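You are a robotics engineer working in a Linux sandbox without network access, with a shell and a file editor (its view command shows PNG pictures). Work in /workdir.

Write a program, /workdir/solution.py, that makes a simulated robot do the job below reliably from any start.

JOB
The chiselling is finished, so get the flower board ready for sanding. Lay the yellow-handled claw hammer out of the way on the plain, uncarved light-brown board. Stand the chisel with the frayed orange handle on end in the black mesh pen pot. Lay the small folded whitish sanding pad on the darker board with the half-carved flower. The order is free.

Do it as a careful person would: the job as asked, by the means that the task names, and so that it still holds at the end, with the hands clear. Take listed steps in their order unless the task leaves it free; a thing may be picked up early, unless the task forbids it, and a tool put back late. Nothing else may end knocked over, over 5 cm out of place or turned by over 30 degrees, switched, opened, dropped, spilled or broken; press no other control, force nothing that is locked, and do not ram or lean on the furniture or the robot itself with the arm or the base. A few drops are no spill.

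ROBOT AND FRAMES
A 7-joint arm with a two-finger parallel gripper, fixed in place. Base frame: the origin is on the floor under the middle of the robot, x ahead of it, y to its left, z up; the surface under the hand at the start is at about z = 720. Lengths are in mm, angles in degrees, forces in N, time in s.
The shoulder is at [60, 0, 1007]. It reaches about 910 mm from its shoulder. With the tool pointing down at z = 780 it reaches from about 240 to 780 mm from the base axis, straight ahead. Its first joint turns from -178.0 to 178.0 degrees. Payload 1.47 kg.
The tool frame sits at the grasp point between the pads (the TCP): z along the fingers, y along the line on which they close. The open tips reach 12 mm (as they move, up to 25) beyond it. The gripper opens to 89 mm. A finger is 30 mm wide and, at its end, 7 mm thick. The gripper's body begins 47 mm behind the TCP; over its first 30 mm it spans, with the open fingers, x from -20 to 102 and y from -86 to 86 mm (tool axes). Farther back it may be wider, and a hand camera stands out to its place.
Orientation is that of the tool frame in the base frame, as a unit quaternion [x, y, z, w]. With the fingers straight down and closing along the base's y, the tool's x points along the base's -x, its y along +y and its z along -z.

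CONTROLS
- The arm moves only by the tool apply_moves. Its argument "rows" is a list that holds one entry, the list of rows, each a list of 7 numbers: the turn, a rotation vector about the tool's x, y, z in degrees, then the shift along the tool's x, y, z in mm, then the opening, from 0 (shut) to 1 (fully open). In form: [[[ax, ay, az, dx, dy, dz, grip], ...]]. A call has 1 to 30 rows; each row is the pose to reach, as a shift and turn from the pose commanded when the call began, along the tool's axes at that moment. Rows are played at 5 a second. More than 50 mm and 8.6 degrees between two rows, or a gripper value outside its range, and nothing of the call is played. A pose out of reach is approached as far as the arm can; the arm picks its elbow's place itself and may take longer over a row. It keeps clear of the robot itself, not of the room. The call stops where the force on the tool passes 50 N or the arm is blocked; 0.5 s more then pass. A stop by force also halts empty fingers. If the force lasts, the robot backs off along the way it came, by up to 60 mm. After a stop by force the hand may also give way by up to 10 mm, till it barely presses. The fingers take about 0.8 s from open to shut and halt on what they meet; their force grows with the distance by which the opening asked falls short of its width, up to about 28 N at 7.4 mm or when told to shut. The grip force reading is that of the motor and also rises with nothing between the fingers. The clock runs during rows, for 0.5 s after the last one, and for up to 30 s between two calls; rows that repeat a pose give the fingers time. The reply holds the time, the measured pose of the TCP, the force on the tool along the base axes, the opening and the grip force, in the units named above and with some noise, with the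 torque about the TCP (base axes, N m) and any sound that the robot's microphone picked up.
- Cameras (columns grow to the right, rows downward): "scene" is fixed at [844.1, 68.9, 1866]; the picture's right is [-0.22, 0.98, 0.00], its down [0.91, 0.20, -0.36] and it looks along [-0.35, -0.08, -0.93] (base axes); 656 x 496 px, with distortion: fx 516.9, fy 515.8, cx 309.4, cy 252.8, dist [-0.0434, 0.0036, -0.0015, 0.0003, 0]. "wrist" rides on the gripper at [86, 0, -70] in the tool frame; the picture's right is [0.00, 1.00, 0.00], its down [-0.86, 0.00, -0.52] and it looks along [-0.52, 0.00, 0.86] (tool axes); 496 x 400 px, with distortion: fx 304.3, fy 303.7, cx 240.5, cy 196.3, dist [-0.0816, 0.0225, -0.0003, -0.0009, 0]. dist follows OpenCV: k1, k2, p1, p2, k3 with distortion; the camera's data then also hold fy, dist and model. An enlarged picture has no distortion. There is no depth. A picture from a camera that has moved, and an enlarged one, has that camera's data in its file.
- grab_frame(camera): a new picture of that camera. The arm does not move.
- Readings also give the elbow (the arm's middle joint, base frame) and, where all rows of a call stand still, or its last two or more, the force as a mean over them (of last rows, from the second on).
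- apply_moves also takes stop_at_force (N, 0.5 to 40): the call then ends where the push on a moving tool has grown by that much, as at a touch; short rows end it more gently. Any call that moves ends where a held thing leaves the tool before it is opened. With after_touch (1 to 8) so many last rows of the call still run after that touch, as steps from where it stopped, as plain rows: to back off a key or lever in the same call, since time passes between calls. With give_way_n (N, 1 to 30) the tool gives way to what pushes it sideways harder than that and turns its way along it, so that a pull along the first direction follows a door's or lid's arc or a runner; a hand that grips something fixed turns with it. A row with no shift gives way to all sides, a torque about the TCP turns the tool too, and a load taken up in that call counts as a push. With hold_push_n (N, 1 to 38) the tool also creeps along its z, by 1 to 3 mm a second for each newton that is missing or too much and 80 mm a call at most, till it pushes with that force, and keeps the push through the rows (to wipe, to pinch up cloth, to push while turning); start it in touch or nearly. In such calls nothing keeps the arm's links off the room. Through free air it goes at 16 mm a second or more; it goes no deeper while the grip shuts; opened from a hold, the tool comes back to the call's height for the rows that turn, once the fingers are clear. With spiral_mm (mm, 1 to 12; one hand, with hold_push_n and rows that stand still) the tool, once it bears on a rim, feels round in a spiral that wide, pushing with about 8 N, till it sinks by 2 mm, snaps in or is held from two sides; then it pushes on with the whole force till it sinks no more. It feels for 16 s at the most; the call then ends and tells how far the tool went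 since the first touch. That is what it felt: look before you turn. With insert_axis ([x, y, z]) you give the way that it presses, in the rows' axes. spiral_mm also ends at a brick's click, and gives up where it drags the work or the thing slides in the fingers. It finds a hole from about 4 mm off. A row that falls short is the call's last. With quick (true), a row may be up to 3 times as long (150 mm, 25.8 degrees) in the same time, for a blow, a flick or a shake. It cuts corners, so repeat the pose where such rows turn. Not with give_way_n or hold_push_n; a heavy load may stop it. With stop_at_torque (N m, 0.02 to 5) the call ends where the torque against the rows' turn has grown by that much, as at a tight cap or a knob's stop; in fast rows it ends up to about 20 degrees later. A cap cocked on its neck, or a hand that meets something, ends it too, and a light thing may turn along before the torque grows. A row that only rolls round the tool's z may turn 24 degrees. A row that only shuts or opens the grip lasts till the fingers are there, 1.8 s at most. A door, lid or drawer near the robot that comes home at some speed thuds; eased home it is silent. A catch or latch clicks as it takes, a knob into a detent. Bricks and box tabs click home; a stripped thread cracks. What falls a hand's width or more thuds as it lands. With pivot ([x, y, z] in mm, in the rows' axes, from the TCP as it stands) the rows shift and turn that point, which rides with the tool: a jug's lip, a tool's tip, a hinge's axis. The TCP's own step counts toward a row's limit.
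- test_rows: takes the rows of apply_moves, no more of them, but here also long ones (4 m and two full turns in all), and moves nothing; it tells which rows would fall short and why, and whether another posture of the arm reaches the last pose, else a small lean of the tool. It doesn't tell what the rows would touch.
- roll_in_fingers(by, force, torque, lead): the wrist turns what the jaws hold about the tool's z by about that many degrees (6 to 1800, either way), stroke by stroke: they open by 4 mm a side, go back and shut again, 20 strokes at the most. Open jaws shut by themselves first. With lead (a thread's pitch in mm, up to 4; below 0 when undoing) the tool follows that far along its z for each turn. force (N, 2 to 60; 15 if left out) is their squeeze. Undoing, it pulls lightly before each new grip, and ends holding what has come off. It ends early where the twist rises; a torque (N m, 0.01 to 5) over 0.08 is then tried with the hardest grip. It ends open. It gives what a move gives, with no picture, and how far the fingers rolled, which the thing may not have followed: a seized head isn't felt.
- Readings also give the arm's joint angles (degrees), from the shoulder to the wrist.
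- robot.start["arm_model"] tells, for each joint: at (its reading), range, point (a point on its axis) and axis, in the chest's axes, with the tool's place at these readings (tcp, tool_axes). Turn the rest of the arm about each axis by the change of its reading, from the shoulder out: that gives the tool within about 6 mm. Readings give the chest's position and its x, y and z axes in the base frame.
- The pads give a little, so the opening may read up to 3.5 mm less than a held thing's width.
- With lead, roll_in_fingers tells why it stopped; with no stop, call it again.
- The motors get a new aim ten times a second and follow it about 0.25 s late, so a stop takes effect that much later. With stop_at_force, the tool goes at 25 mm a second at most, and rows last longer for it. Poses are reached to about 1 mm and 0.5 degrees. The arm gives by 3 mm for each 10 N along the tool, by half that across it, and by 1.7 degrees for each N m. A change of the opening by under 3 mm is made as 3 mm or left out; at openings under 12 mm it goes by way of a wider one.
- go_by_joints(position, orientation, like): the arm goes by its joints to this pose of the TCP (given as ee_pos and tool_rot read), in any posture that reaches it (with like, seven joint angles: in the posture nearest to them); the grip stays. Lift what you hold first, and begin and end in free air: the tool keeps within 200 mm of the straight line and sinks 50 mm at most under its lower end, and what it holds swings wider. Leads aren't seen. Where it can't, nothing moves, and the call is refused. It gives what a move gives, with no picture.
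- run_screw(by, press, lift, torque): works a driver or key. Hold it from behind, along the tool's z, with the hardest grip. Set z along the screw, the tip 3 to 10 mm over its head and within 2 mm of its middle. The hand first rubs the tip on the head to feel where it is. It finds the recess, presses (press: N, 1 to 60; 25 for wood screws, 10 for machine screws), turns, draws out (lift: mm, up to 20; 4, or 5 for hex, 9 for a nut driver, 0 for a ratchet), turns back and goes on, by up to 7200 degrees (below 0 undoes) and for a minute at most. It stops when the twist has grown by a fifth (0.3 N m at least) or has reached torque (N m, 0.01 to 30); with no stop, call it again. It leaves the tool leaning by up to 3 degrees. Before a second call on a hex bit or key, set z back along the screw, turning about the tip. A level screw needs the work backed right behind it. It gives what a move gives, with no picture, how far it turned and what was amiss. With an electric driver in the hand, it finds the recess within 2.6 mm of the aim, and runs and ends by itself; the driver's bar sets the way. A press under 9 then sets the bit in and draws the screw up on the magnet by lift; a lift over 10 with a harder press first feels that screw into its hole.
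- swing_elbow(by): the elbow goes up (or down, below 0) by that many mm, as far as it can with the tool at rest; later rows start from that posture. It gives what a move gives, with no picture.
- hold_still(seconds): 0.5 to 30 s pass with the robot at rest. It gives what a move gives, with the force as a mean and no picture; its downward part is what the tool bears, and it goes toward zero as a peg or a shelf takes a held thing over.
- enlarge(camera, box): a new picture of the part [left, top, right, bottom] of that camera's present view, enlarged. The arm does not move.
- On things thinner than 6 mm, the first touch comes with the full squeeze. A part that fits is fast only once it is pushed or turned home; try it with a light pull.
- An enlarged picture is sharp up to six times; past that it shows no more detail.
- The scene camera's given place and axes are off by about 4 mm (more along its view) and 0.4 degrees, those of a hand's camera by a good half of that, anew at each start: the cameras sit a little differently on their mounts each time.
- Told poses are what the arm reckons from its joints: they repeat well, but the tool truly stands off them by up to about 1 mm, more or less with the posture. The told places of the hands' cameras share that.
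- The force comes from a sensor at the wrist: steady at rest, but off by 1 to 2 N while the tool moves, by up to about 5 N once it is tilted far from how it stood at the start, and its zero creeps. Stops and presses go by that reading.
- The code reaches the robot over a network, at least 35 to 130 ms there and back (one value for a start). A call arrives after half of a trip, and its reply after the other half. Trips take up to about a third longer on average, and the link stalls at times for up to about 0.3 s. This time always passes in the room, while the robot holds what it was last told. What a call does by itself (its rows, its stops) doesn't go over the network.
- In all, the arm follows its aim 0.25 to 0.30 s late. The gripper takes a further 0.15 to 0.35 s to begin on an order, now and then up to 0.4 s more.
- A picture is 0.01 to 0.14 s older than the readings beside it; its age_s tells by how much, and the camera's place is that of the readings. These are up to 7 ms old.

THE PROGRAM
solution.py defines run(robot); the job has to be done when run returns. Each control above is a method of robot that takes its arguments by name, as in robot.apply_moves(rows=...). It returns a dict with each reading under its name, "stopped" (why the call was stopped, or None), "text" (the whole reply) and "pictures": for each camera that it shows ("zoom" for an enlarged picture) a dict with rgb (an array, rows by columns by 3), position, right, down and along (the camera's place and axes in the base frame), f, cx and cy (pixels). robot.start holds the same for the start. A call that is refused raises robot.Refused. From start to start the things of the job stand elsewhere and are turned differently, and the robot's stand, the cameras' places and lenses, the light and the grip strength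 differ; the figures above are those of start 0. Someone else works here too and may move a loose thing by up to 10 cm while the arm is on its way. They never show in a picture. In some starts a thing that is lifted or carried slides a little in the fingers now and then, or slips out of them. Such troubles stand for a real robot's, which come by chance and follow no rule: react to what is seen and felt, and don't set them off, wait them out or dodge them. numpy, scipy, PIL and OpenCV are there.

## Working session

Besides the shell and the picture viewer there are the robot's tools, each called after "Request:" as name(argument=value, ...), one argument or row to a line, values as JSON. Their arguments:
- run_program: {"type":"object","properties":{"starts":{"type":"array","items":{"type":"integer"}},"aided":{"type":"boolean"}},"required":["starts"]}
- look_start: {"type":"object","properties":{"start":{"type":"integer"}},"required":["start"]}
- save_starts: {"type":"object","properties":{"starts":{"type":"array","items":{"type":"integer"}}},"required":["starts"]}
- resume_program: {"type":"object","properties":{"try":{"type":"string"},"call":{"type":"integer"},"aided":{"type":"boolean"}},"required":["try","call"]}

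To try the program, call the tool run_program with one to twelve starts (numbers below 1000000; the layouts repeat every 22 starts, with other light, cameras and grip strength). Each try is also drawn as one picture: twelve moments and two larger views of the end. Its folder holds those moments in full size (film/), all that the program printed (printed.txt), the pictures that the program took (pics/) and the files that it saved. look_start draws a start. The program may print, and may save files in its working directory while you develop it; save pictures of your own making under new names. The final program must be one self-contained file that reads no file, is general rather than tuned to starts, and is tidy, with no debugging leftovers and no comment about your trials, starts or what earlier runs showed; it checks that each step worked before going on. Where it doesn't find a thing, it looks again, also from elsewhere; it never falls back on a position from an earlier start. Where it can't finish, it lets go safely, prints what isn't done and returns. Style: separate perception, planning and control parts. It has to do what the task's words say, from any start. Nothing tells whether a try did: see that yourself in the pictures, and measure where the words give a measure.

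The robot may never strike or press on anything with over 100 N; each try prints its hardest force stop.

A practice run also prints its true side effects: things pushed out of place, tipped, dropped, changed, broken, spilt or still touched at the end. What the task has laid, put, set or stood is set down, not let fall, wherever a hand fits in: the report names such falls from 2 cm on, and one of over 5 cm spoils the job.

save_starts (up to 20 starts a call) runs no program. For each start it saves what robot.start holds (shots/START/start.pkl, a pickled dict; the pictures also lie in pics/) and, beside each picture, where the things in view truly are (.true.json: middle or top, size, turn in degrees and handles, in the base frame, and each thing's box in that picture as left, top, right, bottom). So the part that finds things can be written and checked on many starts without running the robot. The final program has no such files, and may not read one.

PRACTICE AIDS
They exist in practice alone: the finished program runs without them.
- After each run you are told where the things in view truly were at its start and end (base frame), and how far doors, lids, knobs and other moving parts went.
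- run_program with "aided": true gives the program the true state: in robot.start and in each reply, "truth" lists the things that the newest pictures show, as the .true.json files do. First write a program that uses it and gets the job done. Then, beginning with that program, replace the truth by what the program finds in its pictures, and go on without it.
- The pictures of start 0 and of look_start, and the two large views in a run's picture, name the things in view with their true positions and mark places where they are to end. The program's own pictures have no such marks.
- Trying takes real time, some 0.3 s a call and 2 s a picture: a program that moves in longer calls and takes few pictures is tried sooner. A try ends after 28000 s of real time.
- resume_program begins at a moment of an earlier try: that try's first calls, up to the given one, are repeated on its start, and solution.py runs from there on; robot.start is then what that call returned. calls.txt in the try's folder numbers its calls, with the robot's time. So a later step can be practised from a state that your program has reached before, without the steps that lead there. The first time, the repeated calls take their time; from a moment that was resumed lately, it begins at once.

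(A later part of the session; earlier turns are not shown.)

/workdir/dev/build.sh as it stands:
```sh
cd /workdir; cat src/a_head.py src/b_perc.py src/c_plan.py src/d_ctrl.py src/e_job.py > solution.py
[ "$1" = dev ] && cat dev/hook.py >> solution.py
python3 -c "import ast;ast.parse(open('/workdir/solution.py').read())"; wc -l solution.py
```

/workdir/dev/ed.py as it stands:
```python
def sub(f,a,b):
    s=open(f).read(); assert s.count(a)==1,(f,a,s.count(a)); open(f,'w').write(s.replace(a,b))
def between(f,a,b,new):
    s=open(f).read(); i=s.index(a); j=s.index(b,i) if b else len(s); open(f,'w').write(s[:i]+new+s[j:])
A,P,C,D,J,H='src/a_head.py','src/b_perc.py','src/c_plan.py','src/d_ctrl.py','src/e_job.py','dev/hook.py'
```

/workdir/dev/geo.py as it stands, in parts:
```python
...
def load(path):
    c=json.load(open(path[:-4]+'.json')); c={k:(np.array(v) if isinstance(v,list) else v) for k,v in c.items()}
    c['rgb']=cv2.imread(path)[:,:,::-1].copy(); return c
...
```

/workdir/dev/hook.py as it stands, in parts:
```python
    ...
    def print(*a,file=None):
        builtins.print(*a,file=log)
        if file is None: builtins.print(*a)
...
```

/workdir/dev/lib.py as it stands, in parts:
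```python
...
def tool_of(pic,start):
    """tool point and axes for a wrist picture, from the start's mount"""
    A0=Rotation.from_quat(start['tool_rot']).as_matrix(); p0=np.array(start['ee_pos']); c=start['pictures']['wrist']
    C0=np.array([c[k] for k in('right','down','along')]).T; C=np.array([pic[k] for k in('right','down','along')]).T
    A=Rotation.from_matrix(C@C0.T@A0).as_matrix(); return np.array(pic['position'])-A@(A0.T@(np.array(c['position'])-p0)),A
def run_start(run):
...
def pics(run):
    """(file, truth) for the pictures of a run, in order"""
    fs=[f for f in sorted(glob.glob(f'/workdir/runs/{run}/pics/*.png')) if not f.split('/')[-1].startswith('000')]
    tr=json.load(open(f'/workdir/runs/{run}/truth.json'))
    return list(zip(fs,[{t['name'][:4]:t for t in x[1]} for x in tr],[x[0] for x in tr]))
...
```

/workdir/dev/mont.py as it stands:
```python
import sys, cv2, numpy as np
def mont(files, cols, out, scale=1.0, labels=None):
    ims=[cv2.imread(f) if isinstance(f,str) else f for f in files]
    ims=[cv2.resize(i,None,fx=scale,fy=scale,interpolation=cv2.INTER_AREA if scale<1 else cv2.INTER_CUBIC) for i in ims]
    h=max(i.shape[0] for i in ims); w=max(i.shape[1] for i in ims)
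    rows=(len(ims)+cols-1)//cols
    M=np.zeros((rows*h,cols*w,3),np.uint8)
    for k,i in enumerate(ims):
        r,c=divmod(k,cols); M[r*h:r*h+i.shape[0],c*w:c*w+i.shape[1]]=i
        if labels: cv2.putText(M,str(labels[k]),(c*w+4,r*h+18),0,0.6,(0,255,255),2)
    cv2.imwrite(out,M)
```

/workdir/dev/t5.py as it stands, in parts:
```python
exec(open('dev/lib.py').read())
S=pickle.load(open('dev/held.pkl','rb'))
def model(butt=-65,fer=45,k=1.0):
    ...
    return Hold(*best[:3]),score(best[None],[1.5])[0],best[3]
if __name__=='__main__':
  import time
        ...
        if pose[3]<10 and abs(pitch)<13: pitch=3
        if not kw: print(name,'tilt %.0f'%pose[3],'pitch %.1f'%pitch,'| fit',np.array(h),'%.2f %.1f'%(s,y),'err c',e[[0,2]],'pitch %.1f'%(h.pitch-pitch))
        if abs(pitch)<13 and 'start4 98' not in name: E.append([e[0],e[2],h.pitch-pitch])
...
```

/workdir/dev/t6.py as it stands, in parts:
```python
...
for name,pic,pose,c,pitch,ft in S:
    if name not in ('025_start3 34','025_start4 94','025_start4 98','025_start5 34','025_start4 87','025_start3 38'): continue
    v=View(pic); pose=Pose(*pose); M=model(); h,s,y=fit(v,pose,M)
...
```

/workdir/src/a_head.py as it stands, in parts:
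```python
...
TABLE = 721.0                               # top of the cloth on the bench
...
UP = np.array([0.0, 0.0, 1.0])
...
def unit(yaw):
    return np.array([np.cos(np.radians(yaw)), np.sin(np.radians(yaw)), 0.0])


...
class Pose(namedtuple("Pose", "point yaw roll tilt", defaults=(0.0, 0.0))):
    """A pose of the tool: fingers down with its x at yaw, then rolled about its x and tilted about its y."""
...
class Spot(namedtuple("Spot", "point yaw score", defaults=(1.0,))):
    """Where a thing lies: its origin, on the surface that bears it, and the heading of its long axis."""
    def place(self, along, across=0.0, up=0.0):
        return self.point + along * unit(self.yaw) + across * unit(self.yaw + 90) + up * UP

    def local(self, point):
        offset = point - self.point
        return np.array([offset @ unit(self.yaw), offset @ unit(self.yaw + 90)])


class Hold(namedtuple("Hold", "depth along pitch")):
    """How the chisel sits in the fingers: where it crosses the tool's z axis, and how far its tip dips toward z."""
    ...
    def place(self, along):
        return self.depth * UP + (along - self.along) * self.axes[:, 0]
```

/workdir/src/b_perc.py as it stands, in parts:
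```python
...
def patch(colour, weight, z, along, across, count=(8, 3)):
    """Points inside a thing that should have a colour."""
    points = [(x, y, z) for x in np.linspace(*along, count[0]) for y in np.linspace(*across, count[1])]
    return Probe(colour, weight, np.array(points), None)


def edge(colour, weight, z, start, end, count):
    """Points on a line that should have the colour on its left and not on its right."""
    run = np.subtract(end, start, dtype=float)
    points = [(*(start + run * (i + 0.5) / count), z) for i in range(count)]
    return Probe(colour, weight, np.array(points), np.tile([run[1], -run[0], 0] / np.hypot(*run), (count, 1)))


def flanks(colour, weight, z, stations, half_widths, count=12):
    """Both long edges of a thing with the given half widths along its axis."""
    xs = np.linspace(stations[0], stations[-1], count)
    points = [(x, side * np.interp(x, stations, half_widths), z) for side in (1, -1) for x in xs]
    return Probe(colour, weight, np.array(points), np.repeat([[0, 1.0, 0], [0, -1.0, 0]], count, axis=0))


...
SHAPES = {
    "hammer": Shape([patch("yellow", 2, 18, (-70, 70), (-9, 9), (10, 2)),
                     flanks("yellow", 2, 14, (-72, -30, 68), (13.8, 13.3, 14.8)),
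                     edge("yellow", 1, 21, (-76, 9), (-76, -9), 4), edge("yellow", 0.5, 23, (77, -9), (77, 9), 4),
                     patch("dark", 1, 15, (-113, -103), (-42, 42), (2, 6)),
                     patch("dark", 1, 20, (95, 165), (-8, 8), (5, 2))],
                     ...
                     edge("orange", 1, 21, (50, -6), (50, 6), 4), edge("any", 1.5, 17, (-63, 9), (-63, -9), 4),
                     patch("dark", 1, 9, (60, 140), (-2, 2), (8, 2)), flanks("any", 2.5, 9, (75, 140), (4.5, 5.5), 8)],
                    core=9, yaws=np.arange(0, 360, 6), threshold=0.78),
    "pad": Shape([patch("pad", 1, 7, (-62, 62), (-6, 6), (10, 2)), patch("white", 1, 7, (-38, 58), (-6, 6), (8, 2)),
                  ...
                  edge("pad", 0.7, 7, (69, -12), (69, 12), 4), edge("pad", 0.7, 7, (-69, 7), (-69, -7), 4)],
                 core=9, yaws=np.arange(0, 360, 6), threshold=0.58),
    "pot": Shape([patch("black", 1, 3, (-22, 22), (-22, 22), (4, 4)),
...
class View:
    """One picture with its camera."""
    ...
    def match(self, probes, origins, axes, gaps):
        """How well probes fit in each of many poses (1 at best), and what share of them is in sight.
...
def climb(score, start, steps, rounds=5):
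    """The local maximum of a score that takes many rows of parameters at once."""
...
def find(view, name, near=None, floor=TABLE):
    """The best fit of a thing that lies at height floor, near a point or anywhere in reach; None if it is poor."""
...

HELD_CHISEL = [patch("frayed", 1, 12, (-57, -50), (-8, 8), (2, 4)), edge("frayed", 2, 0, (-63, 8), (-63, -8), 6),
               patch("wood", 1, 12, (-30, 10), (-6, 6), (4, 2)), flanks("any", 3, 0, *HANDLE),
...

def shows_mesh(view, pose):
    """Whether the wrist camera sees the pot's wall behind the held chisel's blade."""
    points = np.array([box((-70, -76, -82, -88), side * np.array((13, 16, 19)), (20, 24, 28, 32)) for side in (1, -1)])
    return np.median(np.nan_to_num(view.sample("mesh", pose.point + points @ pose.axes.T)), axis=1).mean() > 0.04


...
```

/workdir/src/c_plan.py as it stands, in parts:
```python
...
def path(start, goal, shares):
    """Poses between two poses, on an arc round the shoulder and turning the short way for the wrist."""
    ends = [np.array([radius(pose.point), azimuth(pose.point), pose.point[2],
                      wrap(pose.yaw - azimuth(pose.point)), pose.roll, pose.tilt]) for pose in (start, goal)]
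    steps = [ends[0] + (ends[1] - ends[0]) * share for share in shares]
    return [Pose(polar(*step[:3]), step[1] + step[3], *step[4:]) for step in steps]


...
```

View /workdir/dev/o.png

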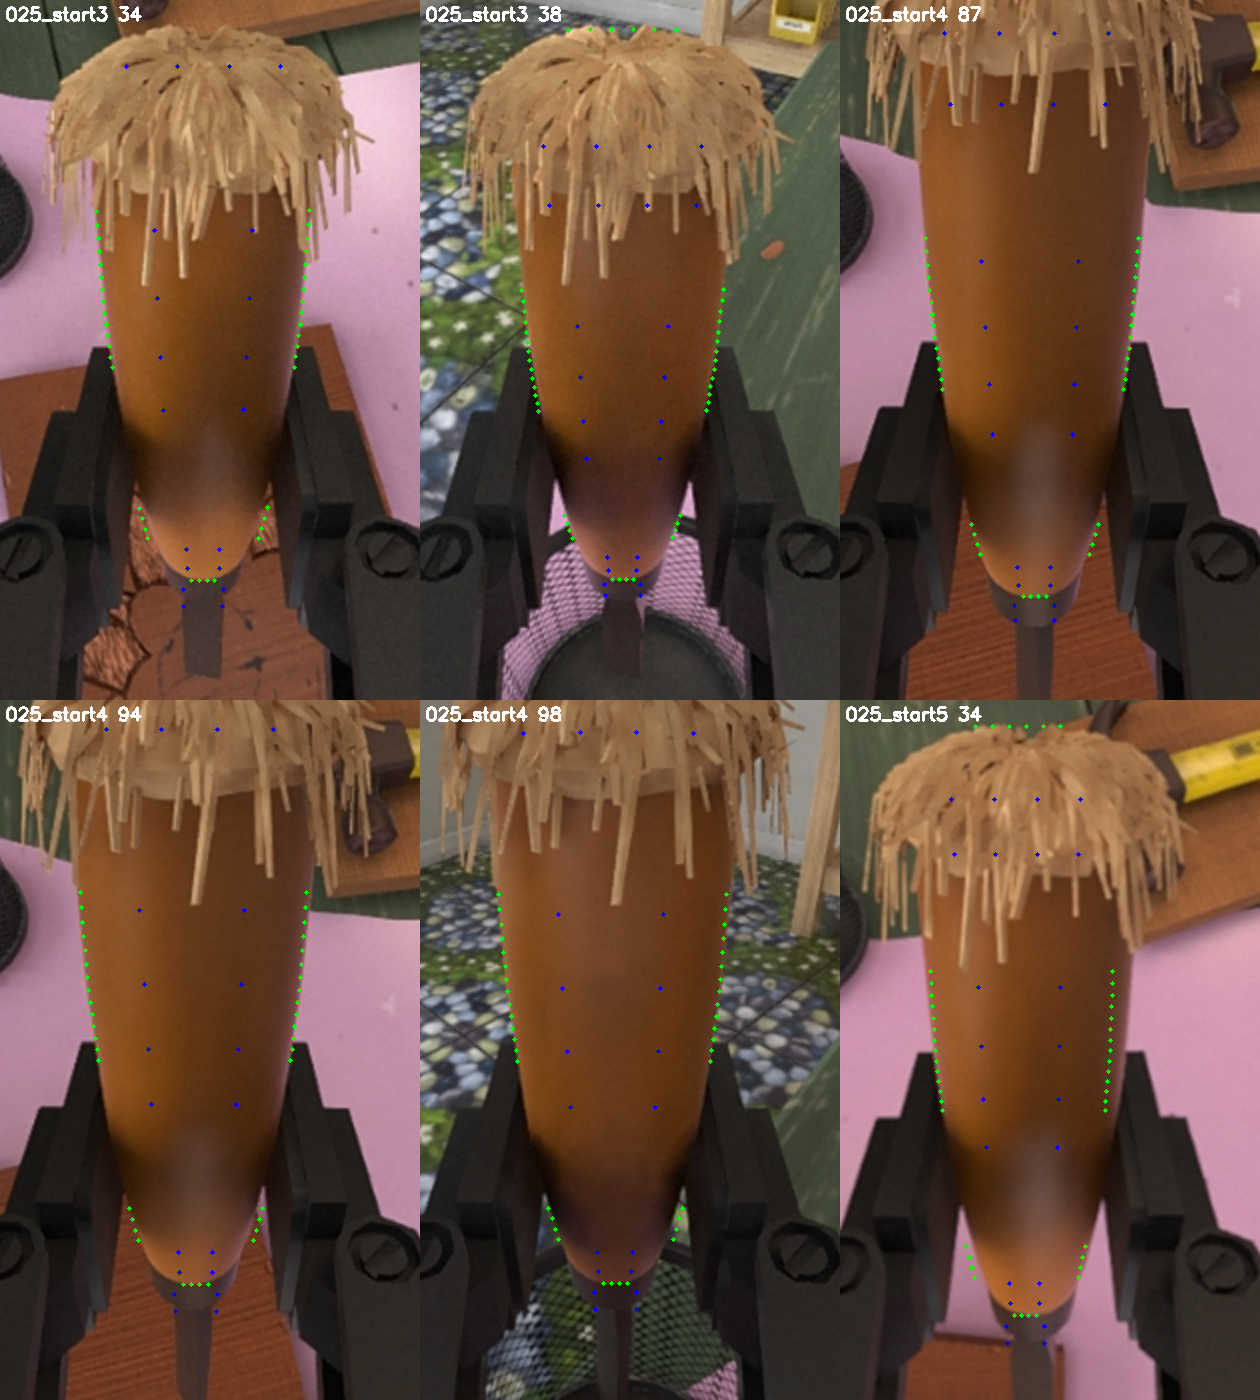

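```bash
cd /workdir; cat > dev/t7.py <<'E'
exec(open('dev/lib.py').read())
S=pickle.load(open('dev/held.pkl','rb'))
def model(butt=-65,fer=45,tipw=1,tip=149,bz=0,wfl=0):
    return [patch("frayed", 1, 12, (-57, -50), (-8, 8), (2, 4)), edge("frayed", 2, 0, (butt, 7), (butt, -7), 6),
            patch("wood", 1, 10, (-30, 0), (-6, 6), (4, 2)), patch("wood", 0.5, 10, (fer-10, fer-4), (-3, 3), (2, 2)),
            flanks("any", 3, 0, (-28, -12, 0), (14.8, 15.15, 14.9),14),flanks("any", 0.7, 0, (36,46), (12.6,11.4),4),
            flanks("wood", wfl+1e-6, 0, (-28, -12, 0), (14.8, 15.15, 14.9),14),
            edge("wood", 1, 10, (fer, -3), (fer, 3), 4), edge("any", 1, 10, (fer, -3), (fer, 3), 4),
            patch("dark", 1, 9, (fer+5, fer+11), (-4, 4), (2, 2)),
            patch("dark", tipw*0.5+1e-6, bz, (100, 142), (-1, 1), (6, 1)),
            edge("any", tipw+1e-6, bz, (tip, -2), (tip, 2), 3)]
def fit(view,pose,M,hold=Hold(13,9,3),prior=0.002,un=0.6):
    axes=pose.axes
    def score(rows,gaps):
        turns=Rotation.from_euler('y',180+rows[:,2:3],degrees=True).as_matrix()
        origins=rows[:,:1]*UP+rows[:,3:]*(0,1,0)-rows[:,1:2]*turns[:,:,0]
        f,seen=view.match(M,pose.point+origins@axes.T,axes@turns,gaps)
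        return f*seen+un*(1-seen)-prior*np.abs(rows[:,:3]-hold).sum(1)
    rows=np.array([*hold,0])+np.array(list(product(range(-14,11,2),range(-20,17,2),range(-14,25,2),[0])))
    best=climb(lambda r:score(r,[0.3,0.7,1.5]),rows[np.argmax(score(rows,[1,2.5]))],[1,1,1,0.4],rounds=4)
    return Hold(*best[:3]),score(best[None],[1.5])[0],best[3]
if __name__=='__main__':
  import time
  V=[View(s[1]) for s in S]
  for i,(kw,k2) in enumerate([(dict(wfl=1),{}),(dict(),{}),(dict(tipw=0,wfl=1),{}),(dict(wfl=2),{}),(dict(wfl=1,tip=147),{}),(dict(wfl=1,tip=151),{}),(dict(wfl=1,bz=-2),{}),(dict(wfl=1,bz=2),{}),(dict(wfl=1),dict(prior=0)),(dict(wfl=1),dict(prior=0.004)),(dict(wfl=1,fer=46),{})]):
    E=[];t=time.time()
    for v,(name,pic,pose,c,pitch,ft) in zip(V,S):
        h0=Hold(13,9,3) if 'start4' not in name or name.endswith(' 44') else Hold(13,17,3)
        h,s,y=fit(v,Pose(*pose),model(**kw),h0,**k2); e=h.place(43)-c
        if pose[3]<10 and abs(pitch)<13: pitch=3
        if not i: print(name,'tilt %.0f'%pose[3],'pitch %.1f'%pitch,'| fit',np.array(h),'%.2f %.1f'%(s,y),'err c',e[[0,2]],'pitch %.1f'%(h.pitch-pitch))
        E.append([e[0],e[2],h.pitch-pitch if abs(pitch)<13 and 'start4 98' not in name and pose[3]>10 else np.nan])
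    print(kw,k2,np.nanmean(E,0),np.nanstd(E,0),np.nanmax(np.abs(E),0),'%.2f'%((time.time()-t)/len(S)))
E
python3 dev/t7.py | cut -c1-150
```

```text
018_start0 34 tilt 50 pitch 6.9 | fit [12.9  9.1  6.5] 0.90 0.0 err c [ 0.1 -1.4] pitch -0.4
018_start0 41 tilt 84 pitch 6.1 | fit [13.2  9.   6.2] 0.92 0.1 err c [ 0.5 -1. ] pitch 0.2
018_start0 75 tilt 50 pitch 70.2 | fit [15.8  9.   5. ] 0.86 -0.1 err c [-1.  -0.5] pitch -65.2
018_start0 82 tilt 82 pitch 5.0 | fit [14.2  9.8  6.9] 0.90 0.0 err c [ 0.3 -1.5] pitch 1.9
018_start2 33 tilt 50 pitch 2.3 | fit [16.   7.4  1.2] 0.89 0.2 err c [ 0.1 -0.8] pitch -1.0
018_start2 40 tilt 89 pitch 3.3 | fit [17.2  9.   5. ] 0.89 -0.1 err c [ 1.9 -2.1] pitch 1.7
021_start0 061 tilt 80 pitch 5.9 | fit [12.9  9.2  6.6] 0.94 0.2 err c [ 1. -1.] pitch 0.7
021_start0 076 tilt 81 pitch 2.7 | fit [12.5 10.5  2.6] 0.93 0.2 err c [0.8 0.3] pitch -0.1
021_start0 091 tilt 80 pitch 2.8 | fit [13.9  9.2  2.9] 0.94 0.1 err c [0.5 0.6] pitch 0.1
021_start0 106 tilt 83 pitch 4.0 | fit [13.   9.1  3.2] 0.94 0.2 err c [0.3 0.6] pitch -0.8
021_start0 121 tilt 83 pitch 3.2 | fit [13.5  9.4  3. ] 0.93 0.1 err c [ 1.1 -0.2] pitch -0.2
021_start0 135 tilt 84 pitch 1.8 | fit [13.2 10.   2.5] 0.94 0.1 err c [-0.3  0.2] pitch 0.7
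021_start0 150 tilt 78 pitch 1.9 | fit [13.   9.2  2.2] 0.94 0.1 err c [1.2 0.1] pitch 0.4
022_start0 064 tilt 79 pitch 6.2 | fit [13.4  8.9  5.9] 0.94 0.1 err c [1.6 0.1] pitch -0.3
022_start0 082 tilt 82 pitch 3.9 | fit [17.1 11.   0.9] 0.91 -0.6 err c [-0.5  0.2] pitch -3.1
022_start0 101 tilt 82 pitch 2.7 | fit [13.5  9.5  2.6] 0.95 0.1 err c [0.9 0.1] pitch -0.1
022_start0 119 tilt 82 pitch 4.7 | fit [17.1  3.6  4. ] 0.90 0.1 err c [ 1.1 -0.8] pitch -0.7
022_start0 137 tilt 79 pitch 3.2 | fit [12.4  9.2  2.6] 0.94 0.1 err c [ 0.2 -0. ] pitch -0.6
025_start3 30 tilt -0 pitch 3.0 | fit [12.2  8.1  1.8] 0.89 0.2 err c [-0.2 -1. ] pitch -1.2
025_start3 34 tilt 50 pitch 8.9 | fit [16.   9.5  4.5] 0.82 -0.5 err c [ 0.2 -0.1] pitch -4.4
025_start3 38 tilt 77 pitch 8.5 | fit [13.4 10.8  8.8] 0.87 0.2 err c [ 2.4 -1.6] pitch 0.3
025_start4 44 tilt 0 pitch 3.0 | fit [13.2  6.6  0.8] 0.90 0.5 err c [-0.2 -0.2] pitch -2.2
025_start4 68 tilt -0 pitch 114.1 | fit [ 5.8 15.5 -0.9] 0.88 0.2 err c [-1.   0.5] pitch -115.0
025_start4 83 tilt 0 pitch 119.9 | fit [ 7.2 15.2 -1.9] 0.87 0.2 err c [-1.2  0.6] pitch -121.7
025_start4 87 tilt 50 pitch 58.9 | fit [ 9.8 16.8  1.6] 0.87 0.2 err c [-1.7 -0.2] pitch -57.3
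025_start4 94 tilt 50 pitch 57.2 | fit [10.6 17.1  5.1] 0.89 0.2 err c [-1.4 -0.3] pitch -52.1
025_start4 98 tilt 87 pitch 2.3 | fit [10.6 17.2  5.8] 0.92 0.5 err c [-1.3 -0.3] pitch 3.4
025_start5 30 tilt 0 pitch 3.0 | fit [13.8  7.8 -0.2] 0.88 0.8 err c [-1.9 -0.5] pitch -3.2
025_start5 34 tilt 50 pitch 3.8 | fit [12.   8.5  2.6] 0.91 0.4 err c [-1.7 -0.2] pitch -1.2
025_start5 38 tilt 82 pitch 4.0 | fit [13.4 10.   3.1] 0.91 0.3 err c [-1.9 -1.1] pitch -0.9
025_start6 30 tilt 0 pitch 3.0 | fit [12.8  9.   1.8] 0.90 0.2 err c [-0.4 -0.8] pitch -1.2
025_start6 35 tilt 50 pitch 3.0 | fit [12.2  9.6  2.5] 0.91 -0.2 err c [ 1.2 -0.8] pitch -0.5
025_start6 39 tilt 82 pitch 2.6 | fit [12.2  9.6  2.2] 0.92 0.1 err c [ 0.4 -0.7] pitch -0.4
{'wfl': 1} {} [ 0.  -0.4 -0.4] [1.1 0.7 1.3] [2.4 2.1 4.4] 0.17
{} {} [-0.1 -0.3 -0.8] [1.1 0.6 1.5] [2.1 2.1 5.5] 0.18
{'tipw': 0, 'wfl': 1} {} [ 0.  -0.4 -0.4] [1.1 0.7 1.3] [2.4 2.1 4.4] 0.17
{'wfl': 2} {} [ 0.1 -0.4 -0.3] [1.1 0.7 1.2] [2.4 2.1 4.4] 0.17
{'wfl': 1, 'tip': 147} {} [ 0.  -0.4 -0.5] [1.1 0.7 1.3] [1.9 2.1 4.4] 0.16
{'wfl': 1, 'tip': 151} {} [ 0.  -0.4 -0.4] [1.1 0.7 1.3] [2.4 2.1 4.4] 0.17
{'wfl': 1, 'bz': -2} {} [ 0.  -0.4 -0.5] [1.1 0.7 1.2] [2.7 2.1 3.9] 0.17
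{'wfl': 1, 'bz': 2} {} [ 0.1 -0.4 -0.3] [1.1 0.7 1.3] [2.4 2.1 4.3] 0.16
{'wfl': 1} {'prior': 0} [ 0.  -0.4 -0.5] [1.1 0.7 1.4] [2.4 2.1 4.3] 0.17
{'wfl': 1} {'prior': 0.004} [ 0.1 -0.4 -0.4] [1.  0.7 1.4] [1.9 2.1 4.5] 0.16
{'wfl': 1, 'fer': 46} {} [ 0.2  0.1 -0.2] [1.1 0.7 1.6] [2.3 1.6 4.1] 0.16
```

```bash
cd /workdir; cat > dev/e1.py <<'E'
exec(open('dev/ed.py').read())
between(P,'HELD_CHISEL = [','def shows_mesh','''SWELL = (-28, -12, 0), (14.8, 15.15, 14.9)      # of the handle, between the fingers and the frayed butt
HELD_CHISEL = [patch("frayed", 1, 12, (-57, -50), (-8, 8), (2, 4)), edge("frayed", 2, 0, (-65, 7), (-65, -7), 6),
               patch("wood", 1, 10, (-30, 0), (-6, 6), (4, 2)), patch("wood", 0.5, 10, (35, 41), (-3, 3), (2, 2)),
               flanks("any", 3, 0, *SWELL), flanks("wood", 2, 0, *SWELL), flanks("any", 0.7, 0, (36, 46), (12.6, 11.4), 4),
               edge("wood", 1, 10, (45, -3), (45, 3), 4), edge("any", 1, 10, (45, -3), (45, 3), 4),
               patch("dark", 1, 9, (50, 56), (-4, 4), (2, 2))]


def held_chisel(view, pose, hold):
    """How the wrist camera sees the chisel sit in the fingers, given how it sat before; None if it does not fit."""
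    axes = pose.axes

    def score(rows, gaps):
        """A row holds a hold and a shift toward one finger."""
        turns = Rotation.from_euler("y", 180 + rows[:, 2:3], degrees=True).as_matrix()
        origins = rows[:, :1] * UP + rows[:, 3:] * (0, 1, 0) - rows[:, 1:2] * turns[:, :, 0]
        fit, seen = view.match(HELD_CHISEL, pose.point + origins @ axes.T, axes @ turns, gaps)
        return fit * seen + 0.6 * (1 - seen) - 0.002 * np.abs(rows[:, :3] - hold).sum(axis=1)

    rows = (*hold, 0) + np.array(list(product(range(-14, 11, 2), range(-20, 17, 2), range(-14, 31, 2), [0])))
    start = rows[np.argmax(score(rows, [1, 2.5]))]
    best = climb(lambda rows: score(rows, [0.3, 0.7, 1.5]), start, [1, 1, 1, 0.4], rounds=4)
    return Hold(*best[:3]) if score(best[None], [1.5])[0] > 0.66 else None


''')
E
python3 dev/e1.py; cat > dev/t8.py <<'E'
exec(open('dev/lib.py').read())
S=pickle.load(open('dev/held.pkl','rb')); E=[]
for name,pic,pose,c,pitch,ft in S:
    h0=Hold(13,9,3) if 'start4' not in name or name.endswith(' 44') else Hold(13,17,3)
    h=held_chisel(View(pic),Pose(*pose),h0); e=h.place(43)-c
    if pose[3]>70 and 'start4' not in name: E.append([e[0],e[2],h.pitch-pitch])
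print(np.mean(E,0),np.std(E,0),np.abs(E).max(0))
E
python3 dev/t8.py; awk 'length>120{print FILENAME": "FNR}' src/*.py
```

```text
[ 0.7 -0.5  0.1] [0.9 0.8 0.8] [2.4 2.1 2.3]
src/b_perc.py: 282
```

```bash
cd /workdir; grep -n "find ('chisel'" runs/025_start4/log.txt | head -20; python3 - <<'E'
exec(open('dev/lib.py').read())
for f,t,n in pics('025_start4'): print(f[-14:],n,t.get('flat',{}).get('centre'),t.get('flat',{}).get('yaw'),t.get('flat',{}).get('tilt'))
E
```

```text
6:     find ('chisel', (array([715.2, 186.1, 721. ]), 144.6, 0.97))
33:     find ('chisel', (array([711.1, 186.4, 721. ]), 144.6, 0.97))
69:     find ('chisel', (array([711.1, 185.9, 721. ]), 144.4, 0.97))
79:     find ('chisel', (array([708.9, 185.9, 721. ]), 144.9, 0.95))
83:     find ('chisel', (array([709.3, 185.8, 721. ]), 145.1, 0.92))
100:     find ('chisel', (array([637.6, 240.4, 721. ]), -149.4, 0.89))
110:     find ('chisel', (array([634.1, 237.5, 721. ]), -151.6, 0.82))
114:     find ('chisel', (array([639.4, 240. , 721. ]), 31.1, 0.86))
119:     find ('chisel', (array([639.8, 243.1, 721. ]), -151.5, 0.88))
124:     find ('chisel', (array([633.9, 237.3, 721. ]), -151.9, 0.81))
128:     find ('chisel', (array([630.4, 236.6, 721. ]), -151.5, 0.83))
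144:     find ('chisel', (array([636.4, 237.2, 721. ]), -149.9, 0.89))
154:     find ('chisel', (array([636.5, 237.5, 721. ]), -152.2, 0.85))
158:     find ('chisel', (array([633.2, 237. , 721. ]), -151.6, 0.85))
206:     find ('chisel', None)
247:     find ('chisel', None)
/002_scene.png 2 [673.0, 213.0, 734.0] 145.0 8
/006_wrist.png 5 [673.0, 213.0, 734.0] 145.0 8
/008_wrist.png 7 [673.0, 213.0, 734.0] 145.0 8
/020_scene.png 16 [673.0, 213.0, 734.0] 145.0 8
/024_wrist.png 19 [673.0, 213.0, 734.0] 145.0 8
/027_wrist.png 21 [673.0, 213.0, 734.0] 145.0 8
/033_scene.png 26 [673.0, 213.0, 734.0] 145.0 8
/035_scene.png 28 [673.0, 213.0, 734.0] 145.0 8
/044_scene.png 35 [673.0, 213.0, 734.0] 145.0 8
/048_wrist.png 38 [673.0, 213.0, 734.0] 145.0 8
/050_wrist.png 40 [673.0, 213.0, 734.0] 145.0 8
/055_wrist.png 44 [673.0, 212.0, 734.0] 145.0 6
/065_scene.png 51 [599.0, 220.0, 743.0] -152.0 114
/069_wrist.png 54 [599.0, 220.0, 743.0] -152.0 114
/071_wrist.png 56 [599.0, 220.0, 743.0] -152.0 114
/075_wrist.png 59 [599.0, 220.0, 743.0] -152.0 114
/079_wrist.png 62 [599.0, 220.0, 743.0] -152.0 114
/081_wrist.png 64 [599.0, 220.0, 743.0] -152.0 114
/086_wrist.png 68 [599.0, 220.0, 743.0] -152.0 114
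/093_scene.png 74 [601.0, 221.0, 743.0] -152.0 116
/097_wrist.png 77 [601.0, 221.0, 743.0] -152.0 116
/099_wrist.png 79 [601.0, 221.0, 743.0] -152.0 116
/103_wrist.png 83 [602.0, 220.0, 743.0] -152.0 120
/108_wrist.png 87 [318.0, 342.0, 905.0] -51.0 109
/116_wrist.png 94 [315.0, 348.0, 904.0] -50.0 107
/121_wrist.png 98 [91.0, 378.0, 853.0] -171.0 89
/133_wrist.png 108 [95.0, 363.0, 816.0] 148.0 60
/137_scene.png 111 [95.0, 363.0, 816.0] 148.0 60
/140_wrist.png 114 [95.0, 363.0, 816.0] 148.0 60
/142_wrist.png 116 [95.0, 363.0, 816.0] 148.0 60
/149_scene.png 122 [95.0, 364.0, 816.0] 148.0 60
/151_scene.png 124 [95.0, 364.0, 816.0] 148.0 60
/156_wrist.png 129 [95.0, 364.0, 816.0] 148.0 60
/161_scene.png 133 [95.0, 364.0, 816.0] 148.0 60
```

```bash
cd /workdir; cat > dev/t9.py <<'E'
exec(open('dev/lib.py').read())
import os
base=SHAPES['chisel']
def variants():
    yield 'old',base
    for w in (1,1.5):
        yield f'fr{w}',base._replace(probes=base.probes+[patch("frayed", w, 24, (-57, -47), (-8, 8), (3, 3))])
    yield 'fr+',base._replace(probes=base.probes+[patch("frayed", 1, 24, (-57, -47), (-8, 8), (3, 3)),patch("dark", 1, 21, (55, 62), (-3, 3), (2, 2))])
L=[]
for run in sorted(os.listdir('runs')):
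    if not os.path.exists(f'runs/{run}/truth.json') or run<'018': continue
    for f,t,n in pics(run):
        if 'flat' not in t or t['flat']['centre'][2]>760: continue
        pic=load(f); c=np.array(t['flat']['centre']); y=t['flat']['yaw']; p=c-44*unit(y); p[2]=TABLE
        if 'wrist' in f:
            d=p-np.array(pic['position']); 
            if np.hypot(*d[:2])>130 or -d[2]<125: continue
            if np.linalg.norm(np.array(pic['right'])-unit(y+90))>0.5 and np.linalg.norm(np.array(pic['right'])+unit(y+90))>0.5: continue
        elif n>5 and 'start4' not in run: continue
        L.append((run,n,f,pic,p,y))
for run,n,f,pic,p,y in L:
    v=View(pic); out=f'{run} {n:3d} {f[-9:-4]}'
    for k,s in variants():
        SHAPES['chisel']=s._replace(threshold=0,yaws=y+np.arange(-18,19,6)); a=find(v,'chisel',p)
        SHAPES['chisel']=s._replace(threshold=0,yaws=y+180+np.arange(-18,19,6)); b=find(v,'chisel',p)
        if a and b: out+=f' | {k} {a.score:.2f} {b.score:.2f} {Spot(p,y).local(a.point)}'
    print(out)
E
python3 dev/t9.py
```

```text
018_start0   2 scene | old 0.97 0.71 [-10.3   1.8] | fr1 0.95 0.68 [-11.4   1.8] | fr1.5 0.94 0.66 [-11.4   1.8] | fr+ 0.95 0.63 [-10.7   1.8]
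018_start0  24 wrist | old 0.93 0.77 [-1.4  2.5] | fr1 0.94 0.70 [-1.7  1.9] | fr1.5 0.94 0.67 [-1.7  1.9] | fr+ 0.94 0.64 [-1.7  1.9]
018_start0  26 wrist | old 0.92 0.83 [-1.8  3.7] | fr1 0.92 0.74 [-2.5  2.8] | fr1.5 0.92 0.71 [-2.5  2.8] | fr+ 0.93 0.67 [-2.5  2.8]
018_start0  51 wrist | old 0.92 0.85 [-1.1  4.1] | fr1 0.92 0.79 [-1.   3.5] | fr1.5 0.92 0.78 [-1.   3.5] | fr+ 0.92 0.72 [-1.   3.5]
018_start0  53 wrist | old 0.88 0.78 [-1.3  4.3] | fr1 0.89 0.77 [-1.3  4. ] | fr1.5 0.89 0.76 [-1.3  4. ] | fr+ 0.89 0.70 [-1.5  4. ]
018_start0  66 wrist | old 0.95 0.90 [-1.   2.6] | fr1 0.95 0.81 [-0.9  3.2] | fr1.5 0.95 0.78 [-0.9  3.2] | fr+ 0.95 0.73 [-0.9  3.2]
018_start0  68 wrist | old 0.94 0.88 [-1.8  2.8] | fr1 0.94 0.83 [-2.   3.7] | fr1.5 0.94 0.81 [-1.8  3.6] | fr+ 0.94 0.75 [-2.   3.7]
018_start2   2 scene | old 0.96 0.71 [-1.2 -4.3] | fr1 0.94 0.68 [-1.7 -4.5] | fr1.5 0.94 0.66 [-1.9 -5.3] | fr+ 0.94 0.63 [-1.7 -4.5]
018_start2  24 wrist | old 0.95 0.89 [-1.  -0.3] | fr1 0.94 0.81 [-0.9  0.2] | fr1.5 0.93 0.78 [-0.9  0.2] | fr+ 0.94 0.73 [-1.2  0.3]
018_start2  26 wrist | old 0.94 0.80 [-1.   0.4] | fr1 0.92 0.72 [-1.3 -0.3] | fr1.5 0.91 0.69 [-1.3 -0.3] | fr+ 0.93 0.66 [-1.4 -0.1]
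025_start3   2 scene | old 0.95 0.71 [ 4.1 -1.8] | fr1 0.94 0.67 [ 3.4 -2.3] | fr1.5 0.93 0.66 [ 3.2 -2.4] | fr+ 0.94 0.62 [ 3.2 -2.4]
025_start3  24 wrist | old 0.93 0.85 [-0.7 -1. ] | fr1 0.92 0.73 [-0.9 -1.4] | fr1.5 0.91 0.70 [-1.1 -1.5] | fr+ 0.92 0.71 [-0.9 -1.4]
025_start3  26 wrist | old 0.92 0.82 [-0.5 -0.4] | fr1 0.91 0.75 [-1.2 -0.7] | fr1.5 0.91 0.72 [-1.4 -0.8] | fr+ 0.92 0.67 [-1.2 -0.7]
025_start4   2 scene | old 0.97 0.73 [-6.2 -2.1] | fr1 0.94 0.69 [-6.7 -2.3] | fr1.5 0.93 0.68 [-6.7 -2.3] | fr+ 0.94 0.64 [-5.6 -2.2]
025_start4  16 scene | old 0.97 0.73 [-5.9 -2.1] | fr1 0.95 0.69 [-6.2 -2.1] | fr1.5 0.94 0.67 [-6.7 -2.3] | fr+ 0.94 0.64 [-5.5 -2.1]
025_start4  26 scene | old 0.97 0.73 [-5.8 -2.6] | fr1 0.95 0.69 [-5.8 -2.3] | fr1.5 0.94 0.68 [-6.1 -2.3] | fr+ 0.94 0.64 [-5.3 -2.4]
025_start4  28 scene | old 0.97 0.73 [-5.7 -2.5] | fr1 0.94 0.69 [-6.1 -2.3] | fr1.5 0.93 0.67 [-6.1 -2.3] | fr+ 0.94 0.64 [-5.1 -2.3]
025_start4  35 scene | old 0.97 0.74 [-6.  -1.7] | fr1 0.94 0.69 [-6.1 -1.8] | fr1.5 0.93 0.68 [-6.1 -1.8] | fr+ 0.94 0.64 [-5.2 -1.9]
025_start4  38 wrist | old 0.94 0.81 [-4.9 -0.6] | fr1 0.93 0.74 [-5.1 -0.7] | fr1.5 0.92 0.70 [-5.3 -0.8] | fr+ 0.94 0.67 [-5.  -1.5]
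025_start4  40 wrist | old 0.92 0.79 [-4.3 -0.8] | fr1 0.92 0.72 [-5.2 -1.2] | fr1.5 0.92 0.69 [-5.  -1.5] | fr+ 0.93 0.66 [-5.2 -1.2]
025_start4  51 scene | old 0.89 0.62 [-5.1  2.9] | fr1 0.88 0.59 [-5.3  2.5] | fr1.5 0.88 0.57 [-5.3  2.5] | fr+ 0.89 0.55 [-5.3  2.5]
025_start4  54 wrist | old 0.81 0.75 [ 7.9 -1.3] | fr1 0.83 0.68 [ 1.6 -0.9] | fr1.5 0.81 0.66 [-3.6 -1.1] | fr+ 0.85 0.62 [ 1.5 -0.2]
025_start4  56 wrist | old 0.88 0.89 [ 7.5 -1.7] | fr1 0.81 0.82 [ 5.8 -1.4] | fr1.5 0.80 0.79 [ 5.8 -1.4] | fr+ 0.82 0.75 [ 5.8 -1.4]
025_start4  59 wrist | old 0.88 0.59 [-0.   2.1] | fr1 0.84 0.57 [-0.2  2.2] | fr1.5 0.82 0.56 [-0.2  2.2] | fr+ 0.85 0.53 [-0.2  2.2]
025_start4  62 wrist | old 0.85 0.76 [ 2.3 -1.5] | fr1 0.81 0.68 [ 1.2 -1.1] | fr1.5 0.80 0.65 [-3.9 -1.2] | fr+ 0.82 0.62 [ 1.2 -1.1]
025_start4  64 wrist | old 0.88 0.89 [ 7.5 -1.7] | fr1 0.83 0.82 [ 7.5 -1.7] | fr1.5 0.83 0.79 [ 6.3 -1.5] | fr+ 0.79 0.74 [ 5.5 -1.5]
025_start4  74 scene | old 0.89 0.63 [-4.8  4.2] | fr1 0.88 0.59 [-4.9  3.8] | fr1.5 0.89 0.57 [-5.1  3.7] | fr+ 0.89 0.54 [-4.9  3.8]
025_start4  77 wrist | old 0.85 0.76 [ 1.3 -0.3] | fr1 0.83 0.70 [ 1.2 -0.5] | fr1.5 0.82 0.67 [ 1.2 -0.5] | fr+ 0.84 0.63 [ 1.2 -0.5]
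025_start4  79 wrist | old 0.82 0.90 [ 5.1 -1.1] | fr1 0.84 0.83 [ 5.8 -0.6] | fr1.5 0.83 0.81 [ 5.8 -0.6] | fr+ 0.83 0.76 [ 4.9 -0.6]
025_start5   2 scene | old 0.97 0.71 [ 0.  -0.1] | fr1 0.94 0.67 [-2.   0.1] | fr1.5 0.93 0.66 [-2.2  2.1] | fr+ 0.94 0.63 [-2.   0.1]
025_start5  24 wrist | old 0.94 0.76 [-1.1 -2.1] | fr1 0.93 0.70 [-1.1 -2.1] | fr1.5 0.92 0.68 [-1.1 -2.1] | fr+ 0.93 0.64 [-1.1 -2.1]
025_start5  26 wrist | old 0.91 0.81 [ 0.4 -2.2] | fr1 0.88 0.73 [-2.9 -1.6] | fr1.5 0.88 0.69 [-2.9 -1.6] | fr+ 0.90 0.66 [-2.  -1.8]
025_start6   2 scene | old 0.98 0.70 [  3.9 -22.3] | fr1 0.96 0.66 [  2.7 -22. ] | fr1.5 0.95 0.64 [  2.7 -22. ] | fr+ 0.96 0.61 [  2.7 -22. ]
025_start6  24 wrist | old 0.93 0.80 [3.6 0.4] | fr1 0.93 0.72 [3.8 0.1] | fr1.5 0.92 0.69 [3.8 0.1] | fr+ 0.93 0.65 [3.5 0.1]
025_start6  26 wrist | old 0.93 0.76 [3.6 1.3] | fr1 0.92 0.69 [3.4 1.2] | fr1.5 0.91 0.66 [3.4 1.2] | fr+ 0.92 0.63 [3.4 1.2]
```

```bash
cd /workdir; cat > dev/e2.py <<'E'
exec(open('dev/ed.py').read())
sub(P,'''                     patch("dark", 1, 9, (60, 140), (-2, 2), (8, 2)), flanks("any", 2.5, 9, (75, 140), (4.5, 5.5), 8)],
                    core=9, yaws=np.arange(0, 360, 6), threshold=0.78),''','''                     patch("frayed", 1, 24, (-57, -47), (-8, 8), (3, 3)),
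                     patch("dark", 1, 21, (55, 62), (-3, 3), (2, 2)), patch("dark", 1, 9, (60, 140), (-2, 2), (8, 2)),
                     flanks("any", 2.5, 9, (75, 140), (4.5, 5.5), 8)],
                    core=9, yaws=np.arange(0, 360, 6), threshold=0.75),''')
sub(P,'threshold=0.58','threshold=0.68')
sub(P,'''               flanks("any", 3, 0, *SWELL), flanks("wood", 2, 0, *SWELL), flanks("any", 0.7, 0, (36, 46), (12.6, 11.4), 4),
               edge("wood", 1, 10, (45, -3), (45, 3), 4), edge("any", 1, 10, (45, -3), (45, 3), 4),
               patch("dark", 1, 9, (50, 56), (-4, 4), (2, 2))]''','''               flanks("any", 3, 0, *SWELL), flanks("wood", 2, 0, *SWELL),
               flanks("any", 0.7, 0, (36, 46), (12.6, 11.4), 4), patch("dark", 1, 9, (50, 56), (-4, 4), (2, 2)),
               edge("wood", 1, 10, (45, -3), (45, 3), 4), edge("any", 1, 10, (45, -3), (45, 3), 4)]''')
E
python3 dev/e2.py; python3 dev/evalscene.py 2>&1 | cut -c1-175
```

```text
 0 | ham    0   -7   -0 0.99 | chi    0  -11    0 0.95 | pad    0  -10    0 0.97 | pot   -1   -7    0 0.90 | pla    1   -8   -0 1.00 | flo    0   -6   -2 1.00 3.6s
 1 | ham   -7   -1    0 0.99 | chi   -2   -3    1 0.95 | pad   -4   -2    0 0.97 | pot   -8   -7    0 0.93 | pla   -8   -2    0 1.00 | flo   -2   -7   -1 1.00 3.2s
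 2 | ham    3    2   -0 0.99 | chi    4    3    1 0.95 | pad    5    1    0 0.96 | pot    3    4    0 0.94 | pla    3    4    0 1.00 | flo    1    5   -2 1.00 2.7s
 3 | ham   -3    2   -0 1.00 | chi   -1    4    1 0.94 | pad    0    1    1 0.97 | pot   -4    2    0 0.92 | pla   -4    2    0 1.00 | flo   -1    0   -2 1.00 3.2s
 4 | ham    5   -1   -0 0.99 | chi    6   -2   -0 0.94 | pad    7   -1    1 0.96 | pot    8    0    0 0.92 | pla    7   -3   -0 1.00 | flo    4    3   -2 1.00 3.5s
 5 | ham    0    2   -0 0.99 | chi   -0   -2   -0 0.95 | pad   -1   -1    1 0.95 | pot   -2    6    0 0.87 | pla    3    4   -0 1.00 | flo   -3   -8   -0 0.96 3.0s
 6 | ham    7   20    0 0.99 | chi   10   20    1 0.96 | pad   10   19    1 0.96 | pot    6   16    0 0.88 | pla    6   19    0 1.00 | flo    7   21   -1 0.98 4.1s
 7 | ham    5   -8   -0 0.99 | chi    7  -11   -0 0.94 | pad    7  -10    0 0.98 | pot    3   -7    0 0.92 | pla    6   -7   -0 1.00 | flo    6  -12   -1 1.00 3.7s
 8 | ham    5   -1   -0 0.99 | chi    6   -5   -0 0.93 | pad    7   -4   -1 0.96 | pot    2    2    0 0.84 | pla    6    0    0 1.00 | flo   -1   -1   -2 1.00 1.9s
 9 | ham    7    9   -0 0.99 | chi    8    8   -1 0.94 | pad    8    8    1 0.97 | pot    6    9    0 0.87 | pla    7   10   -0 1.00 | flo    6   12   -3 1.00 4.3s
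10 | ham   -4    0    0 0.99 | chi   -1   -2    0 0.95 | pad    0   -2    1 0.98 | pot   -6   -1    0 0.92 | pla   -5    1    0 1.00 | flo    0   -4   -2 1.00 5.1s
11 | ham    4    8    0 0.99 | chi    9    8    1 0.95 | pad    8    7    1 0.96 | pot    4    6    0 0.88 | pla    2    6    0 1.00 | flo    4    8   -1 1.00 5.3s
12 | ham   -3    6    1 0.99 | chi    2    3    0 0.95 | pad    0    3    1 0.96 | pot   -5    4    0 0.91 | pla   -4    5    0 1.00 | flo   -1   -1   -1 1.00 3.6s
13 | ham   -1   -0   -0 0.99 | chi    0   -0   -0 0.92 | pad    1   -0    0 0.99 | pot   -2    1    0 0.91 | pla   -4    2    1 0.99 | flo    0   -2   -1 1.00 2.9s
14 | ham   -7    5    0 0.99 | chi   -2    8    2 0.93 | pad   -3    5    1 0.97 | pot   -7    2    0 0.90 | pla   -7    4    0 1.00 | flo    0    2   -1 1.00 2.8s
15 | ham   -5   -3    0 0.99 | chi   -3   -1    1 0.94 | pad   -2   -4    2 0.96 | pot   -5   -4    0 0.91 | pla   -4   -4    0 1.00 | flo   -1   -6   -2 1.00 2.8s
16 | ham    1    2   -0 0.99 | chi    4    1    0 0.94 | pad    4    1    0 0.97 | pot   -1    1    0 0.84 | pla    2    4    0 1.00 | flo    6   -1   -2 1.00 3.0s
17 | ham   -2   -1   -1 0.99 | chi   -3   -2   -0 0.95 | pad   -2   -1    1 0.96 | pot    1   -1    0 0.86 | pla    1   -2    1 1.00 | flo   -3   -4   -2 1.00 3.2s
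18 | ham   -5   11   -0 0.99 | chi   -3    7   -0 0.93 | pad   -3    7   -0 0.97 | pot   -9   11    0 0.91 | pla   -9   15    0 1.00 | flo   -4    6   -2 1.00 2.5s
19 | ham   -2   14   -0 0.99 | chi   -0   10   -0 0.93 | pad    1   10    0 0.95 | pot   -7   14    0 0.88 | pla   -2   16   -0 0.99 | flo   -3    9   -2 1.00 1.9s
20 | ham    4    4   -0 0.98 | chi    3    2    0 0.94 | pad    3    3   -0 0.93 | pot    3    7    0 0.93 | pla    5    6   -0 1.00 | flo    6    2   -2 1.00 4.5s
21 | ham   -3   -5   -0 0.94 | chi   -3   -3   -0 0.93 | pad   -1   -5    0 0.93 | pot   -1   -3    0 0.90 | pla   -0   -4   -1 1.00 | flo   -4    0   -1 1.00 1.7s
22 | ham   -4   -2   -0 0.99 | chi   -2   -5   -0 0.94 | pad   -3   -4    0 0.98 | pot   -4   -5    0 0.87 | pla   -3   -5    0 1.00 | flo   -2   -3   -2 1.00 2.4s
23 | ham    1    3   -0 0.99 | chi    4    1    0 0.94 | pad    3    1   -0 0.96 | pot   -0    4    0 0.94 | pla    2    6   -0 1.00 | flo    4    0   -2 1.00 2.2s
24 | ham    3   -1    0 0.99 | chi    6   -5   -0 0.94 | pad    6   -4    1 0.94 | pot    2   -1    0 0.92 | pla    2    0    0 1.00 | flo    2   -4   -1 1.00 2.0s
25 | ham    8    5   -1 1.00 | chi    8    3   -0 0.93 | pad    8    4    0 0.96 | pot    7    5    0 0.96 | pla    8    8    0 1.00 | flo   10    2   -2 1.00 2.7s
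26 | ham    0    2   -0 0.99 | chi    2   -0   -0 0.95 | pad    1    2    0 0.97 | pot   -0   -1    0 0.84 | pla    2    0   -0 1.00 | flo    0    2   -2 1.00 3.4s
27 | ham   -4    2   -1 0.99 | chi   -3    2   -0 0.95 | pad   -4    2    1 0.97 | pot   -4    0    0 0.91 | pla   -1    0    0 1.00 | flo   -4    0   -2 1.00 3.1s
28 | ham   -5   10   -0 0.99 | chi   -5   11    1 0.94 | pad   -5   10    0 0.97 | pot   -3    9    0 0.87 | pla   -3   10    0 1.00 | flo   -6   12   -1 0.93 2.6s
29 | ham   -5   -2    0 0.98 | chi   -1   -1    1 0.94 | pad   -2   -2    1 0.96 | pot   -4   -4    0 0.93 | pla   -6   -4    0 1.00 | flo    3   -1   -1 0.87 2.9s
30 | ham   -4   14   -0 0.99 | chi   -1   11   -0 0.93 | pad   -1   11   -0 0.91 | pot   -8   14    0 0.67 | pla   -8   14    1 1.00 | flo   -8   12   -1 1.00 2.0s
31 | ham   -2    3   -0 0.98 | chi   -0    3   -1 0.95 | pad   -0    3    1 0.97 | pot   -1    1    0 0.92 | pla    0    2    0 1.00 | flo    1    4   -1 1.00 3.4s
32 | ham   -4   -5    0 1.00 | chi   -4   -7   -1 0.94 | pad   -4   -5    0 0.96 | pot   -2   -7    0 0.91 | pla   -4   -3    0 1.00 | flo    1   -8   -2 1.00 2.6s
33 | ham   -1   10   -0 0.99 | chi    1    7    1 0.94 | pad    0    7   -0 0.96 | pot   -2    9    0 0.95 | pla   -2   12   -0 1.00 | flo   -4    8   -2 1.00 3.0s
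34 | ham    4   14    0 0.99 | chi    5   11    1 0.94 | pad    4   10    0 0.97 | pot    2   17    0 0.93 | pla    4   16    1 1.00 | flo    1   12   -2 1.00 3.0s
35 | ham    6    9    0 0.99 | chi    8    9    1 0.94 | pad    6    8    0 0.96 | pot    6    7    0 0.92 | pla    5    9    0 1.00 | flo   10    6   -2 1.00 2.1s
36 | ham  -13    4   -1 1.00 | chi  -11    3    1 0.94 | pad  -11    2    0 0.98 | pot  -18    5    0 0.90 | pla  -14    4   -0 0.99 | flo  -12    2   -2 1.00 2.5s
37 | ham   12   -7   -1 0.99 | chi   15  -14    0 0.94 | pad   15  -12    1 0.96 | pot   10   -7    0 0.88 | pla   13   -5   -0 1.00 | flo   16  -13   -2 1.00 3.4s
38 | ham    0   -5   -0 0.99 | chi    1   -6    0 0.94 | pad    2   -7    1 0.98 | pot   -1   -4    0 0.88 | pla    2   -4   -0 1.00 | flo    4   -7   -2 1.00 2.4s
39 | ham    2   -4   -0 0.99 | chi    2   -8    1 0.94 | pad    1   -6   -1 0.96 | pot   -0   -3    0 0.92 | pla    5   -4    0 1.00 | flo    3   -8   -1 1.00 2.8s
```

```bash
cd /workdir; cat > dev/t10.py <<'E'
exec(open('dev/lib.py').read())
import os
for n in SHAPES: SHAPES[n]=SHAPES[n]._replace(threshold=0)
for run in sorted(os.listdir('runs')):
    if not os.path.exists(f'runs/{run}/truth.json') or run<'012': continue
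    P=[p for p in pics(run) if 'scene' in p[0]]
    if not P: continue
    f,t,n=P[-1]; v=View(load(f)); a=find(v,'chisel'); b=find(v,'pad')
    print(run,t.get('flat',{}).get('centre'),a and (a.point[:2],round(a.score,2)),'| pad',t.get('fold',{}).get('centre'),b and (b.point[:2],round(b.score,2)))
E
python3 dev/t10.py; grep -h "find ('pad'" runs/0[12]*/log.txt | grep -oE "[0-9.]+\)\)$" | tr -d ')' | sort -n | head -30 | tr '\n' ' '
```

```text
012_start0 None (array([711.2, 180.4]), np.float64(0.7)) | pad [334.0, -60.0, 742.0] (array([328.6, -84.3]), np.float64(0.99))
012_start1 [676.0, 205.0, 734.0] (array([713.7, 182.3]), np.float64(0.95)) | pad [446.0, 182.0, 742.0] (array([455.7, 162.8]), np.float64(1.0))
012_start2 [623.0, 201.0, 740.0] (array([628.9, 248.7]), np.float64(0.93)) | pad [521.0, 141.0, 742.0] (array([535. , 131.9]), np.float64(1.0))
018_start0 [438.0, 266.0, 829.0] (array([739.2, 295. ]), np.float64(0.7)) | pad [373.0, -42.0, 742.0] (array([366.2, -66.3]), np.float64(0.99))
018_start2 [-79.0, -249.0, 12.0] (array([374.1, 808.2]), np.float64(0.73)) | pad [506.0, 132.0, 742.0] (array([519.2, 122.5]), np.float64(1.0))
025_start3 [155.0, 453.0, 829.0] (array([292.9, 877.4]), np.float64(0.71)) | pad [455.0, 315.0, 742.0] (array([459.6, 304.9]), np.float64(1.0))
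025_start4 [95.0, 364.0, 816.0] (array([254.1, 816.8]), np.float64(0.75)) | pad [383.0, 225.0, 742.0] (array([401.7, 209.5]), np.float64(0.99))
025_start5 [379.0, 233.0, 830.0] (array([646.4, 178.8]), np.float64(0.69)) | pad [383.0, -171.0, 742.0] (array([ 375.1, -185.9]), np.float64(1.0))
025_start6 [23.0, 411.0, 830.0] (array([310.8, 694.8]), np.float64(0.67)) | pad [347.0, 271.0, 742.0] (array([363.2, 274.9]), np.float64(1.0))
0.66 0.66 0.9 0.93 0.94 0.95 0.95 0.95 0.95 0.95 0.95 0.95 0.95 0.95 0.95 0.95 0.95 0.95 0.96 0.96 0.96 0.96 0.96 0.96 0.96 0.96 0.96 0.96 0.96 0.97 
```

```bash
cd /workdir; sed -i 's/threshold=0.75),/threshold=0.77),/' src/b_perc.py; bash dev/build.sh dev
```

```text
1131 solution.py
```

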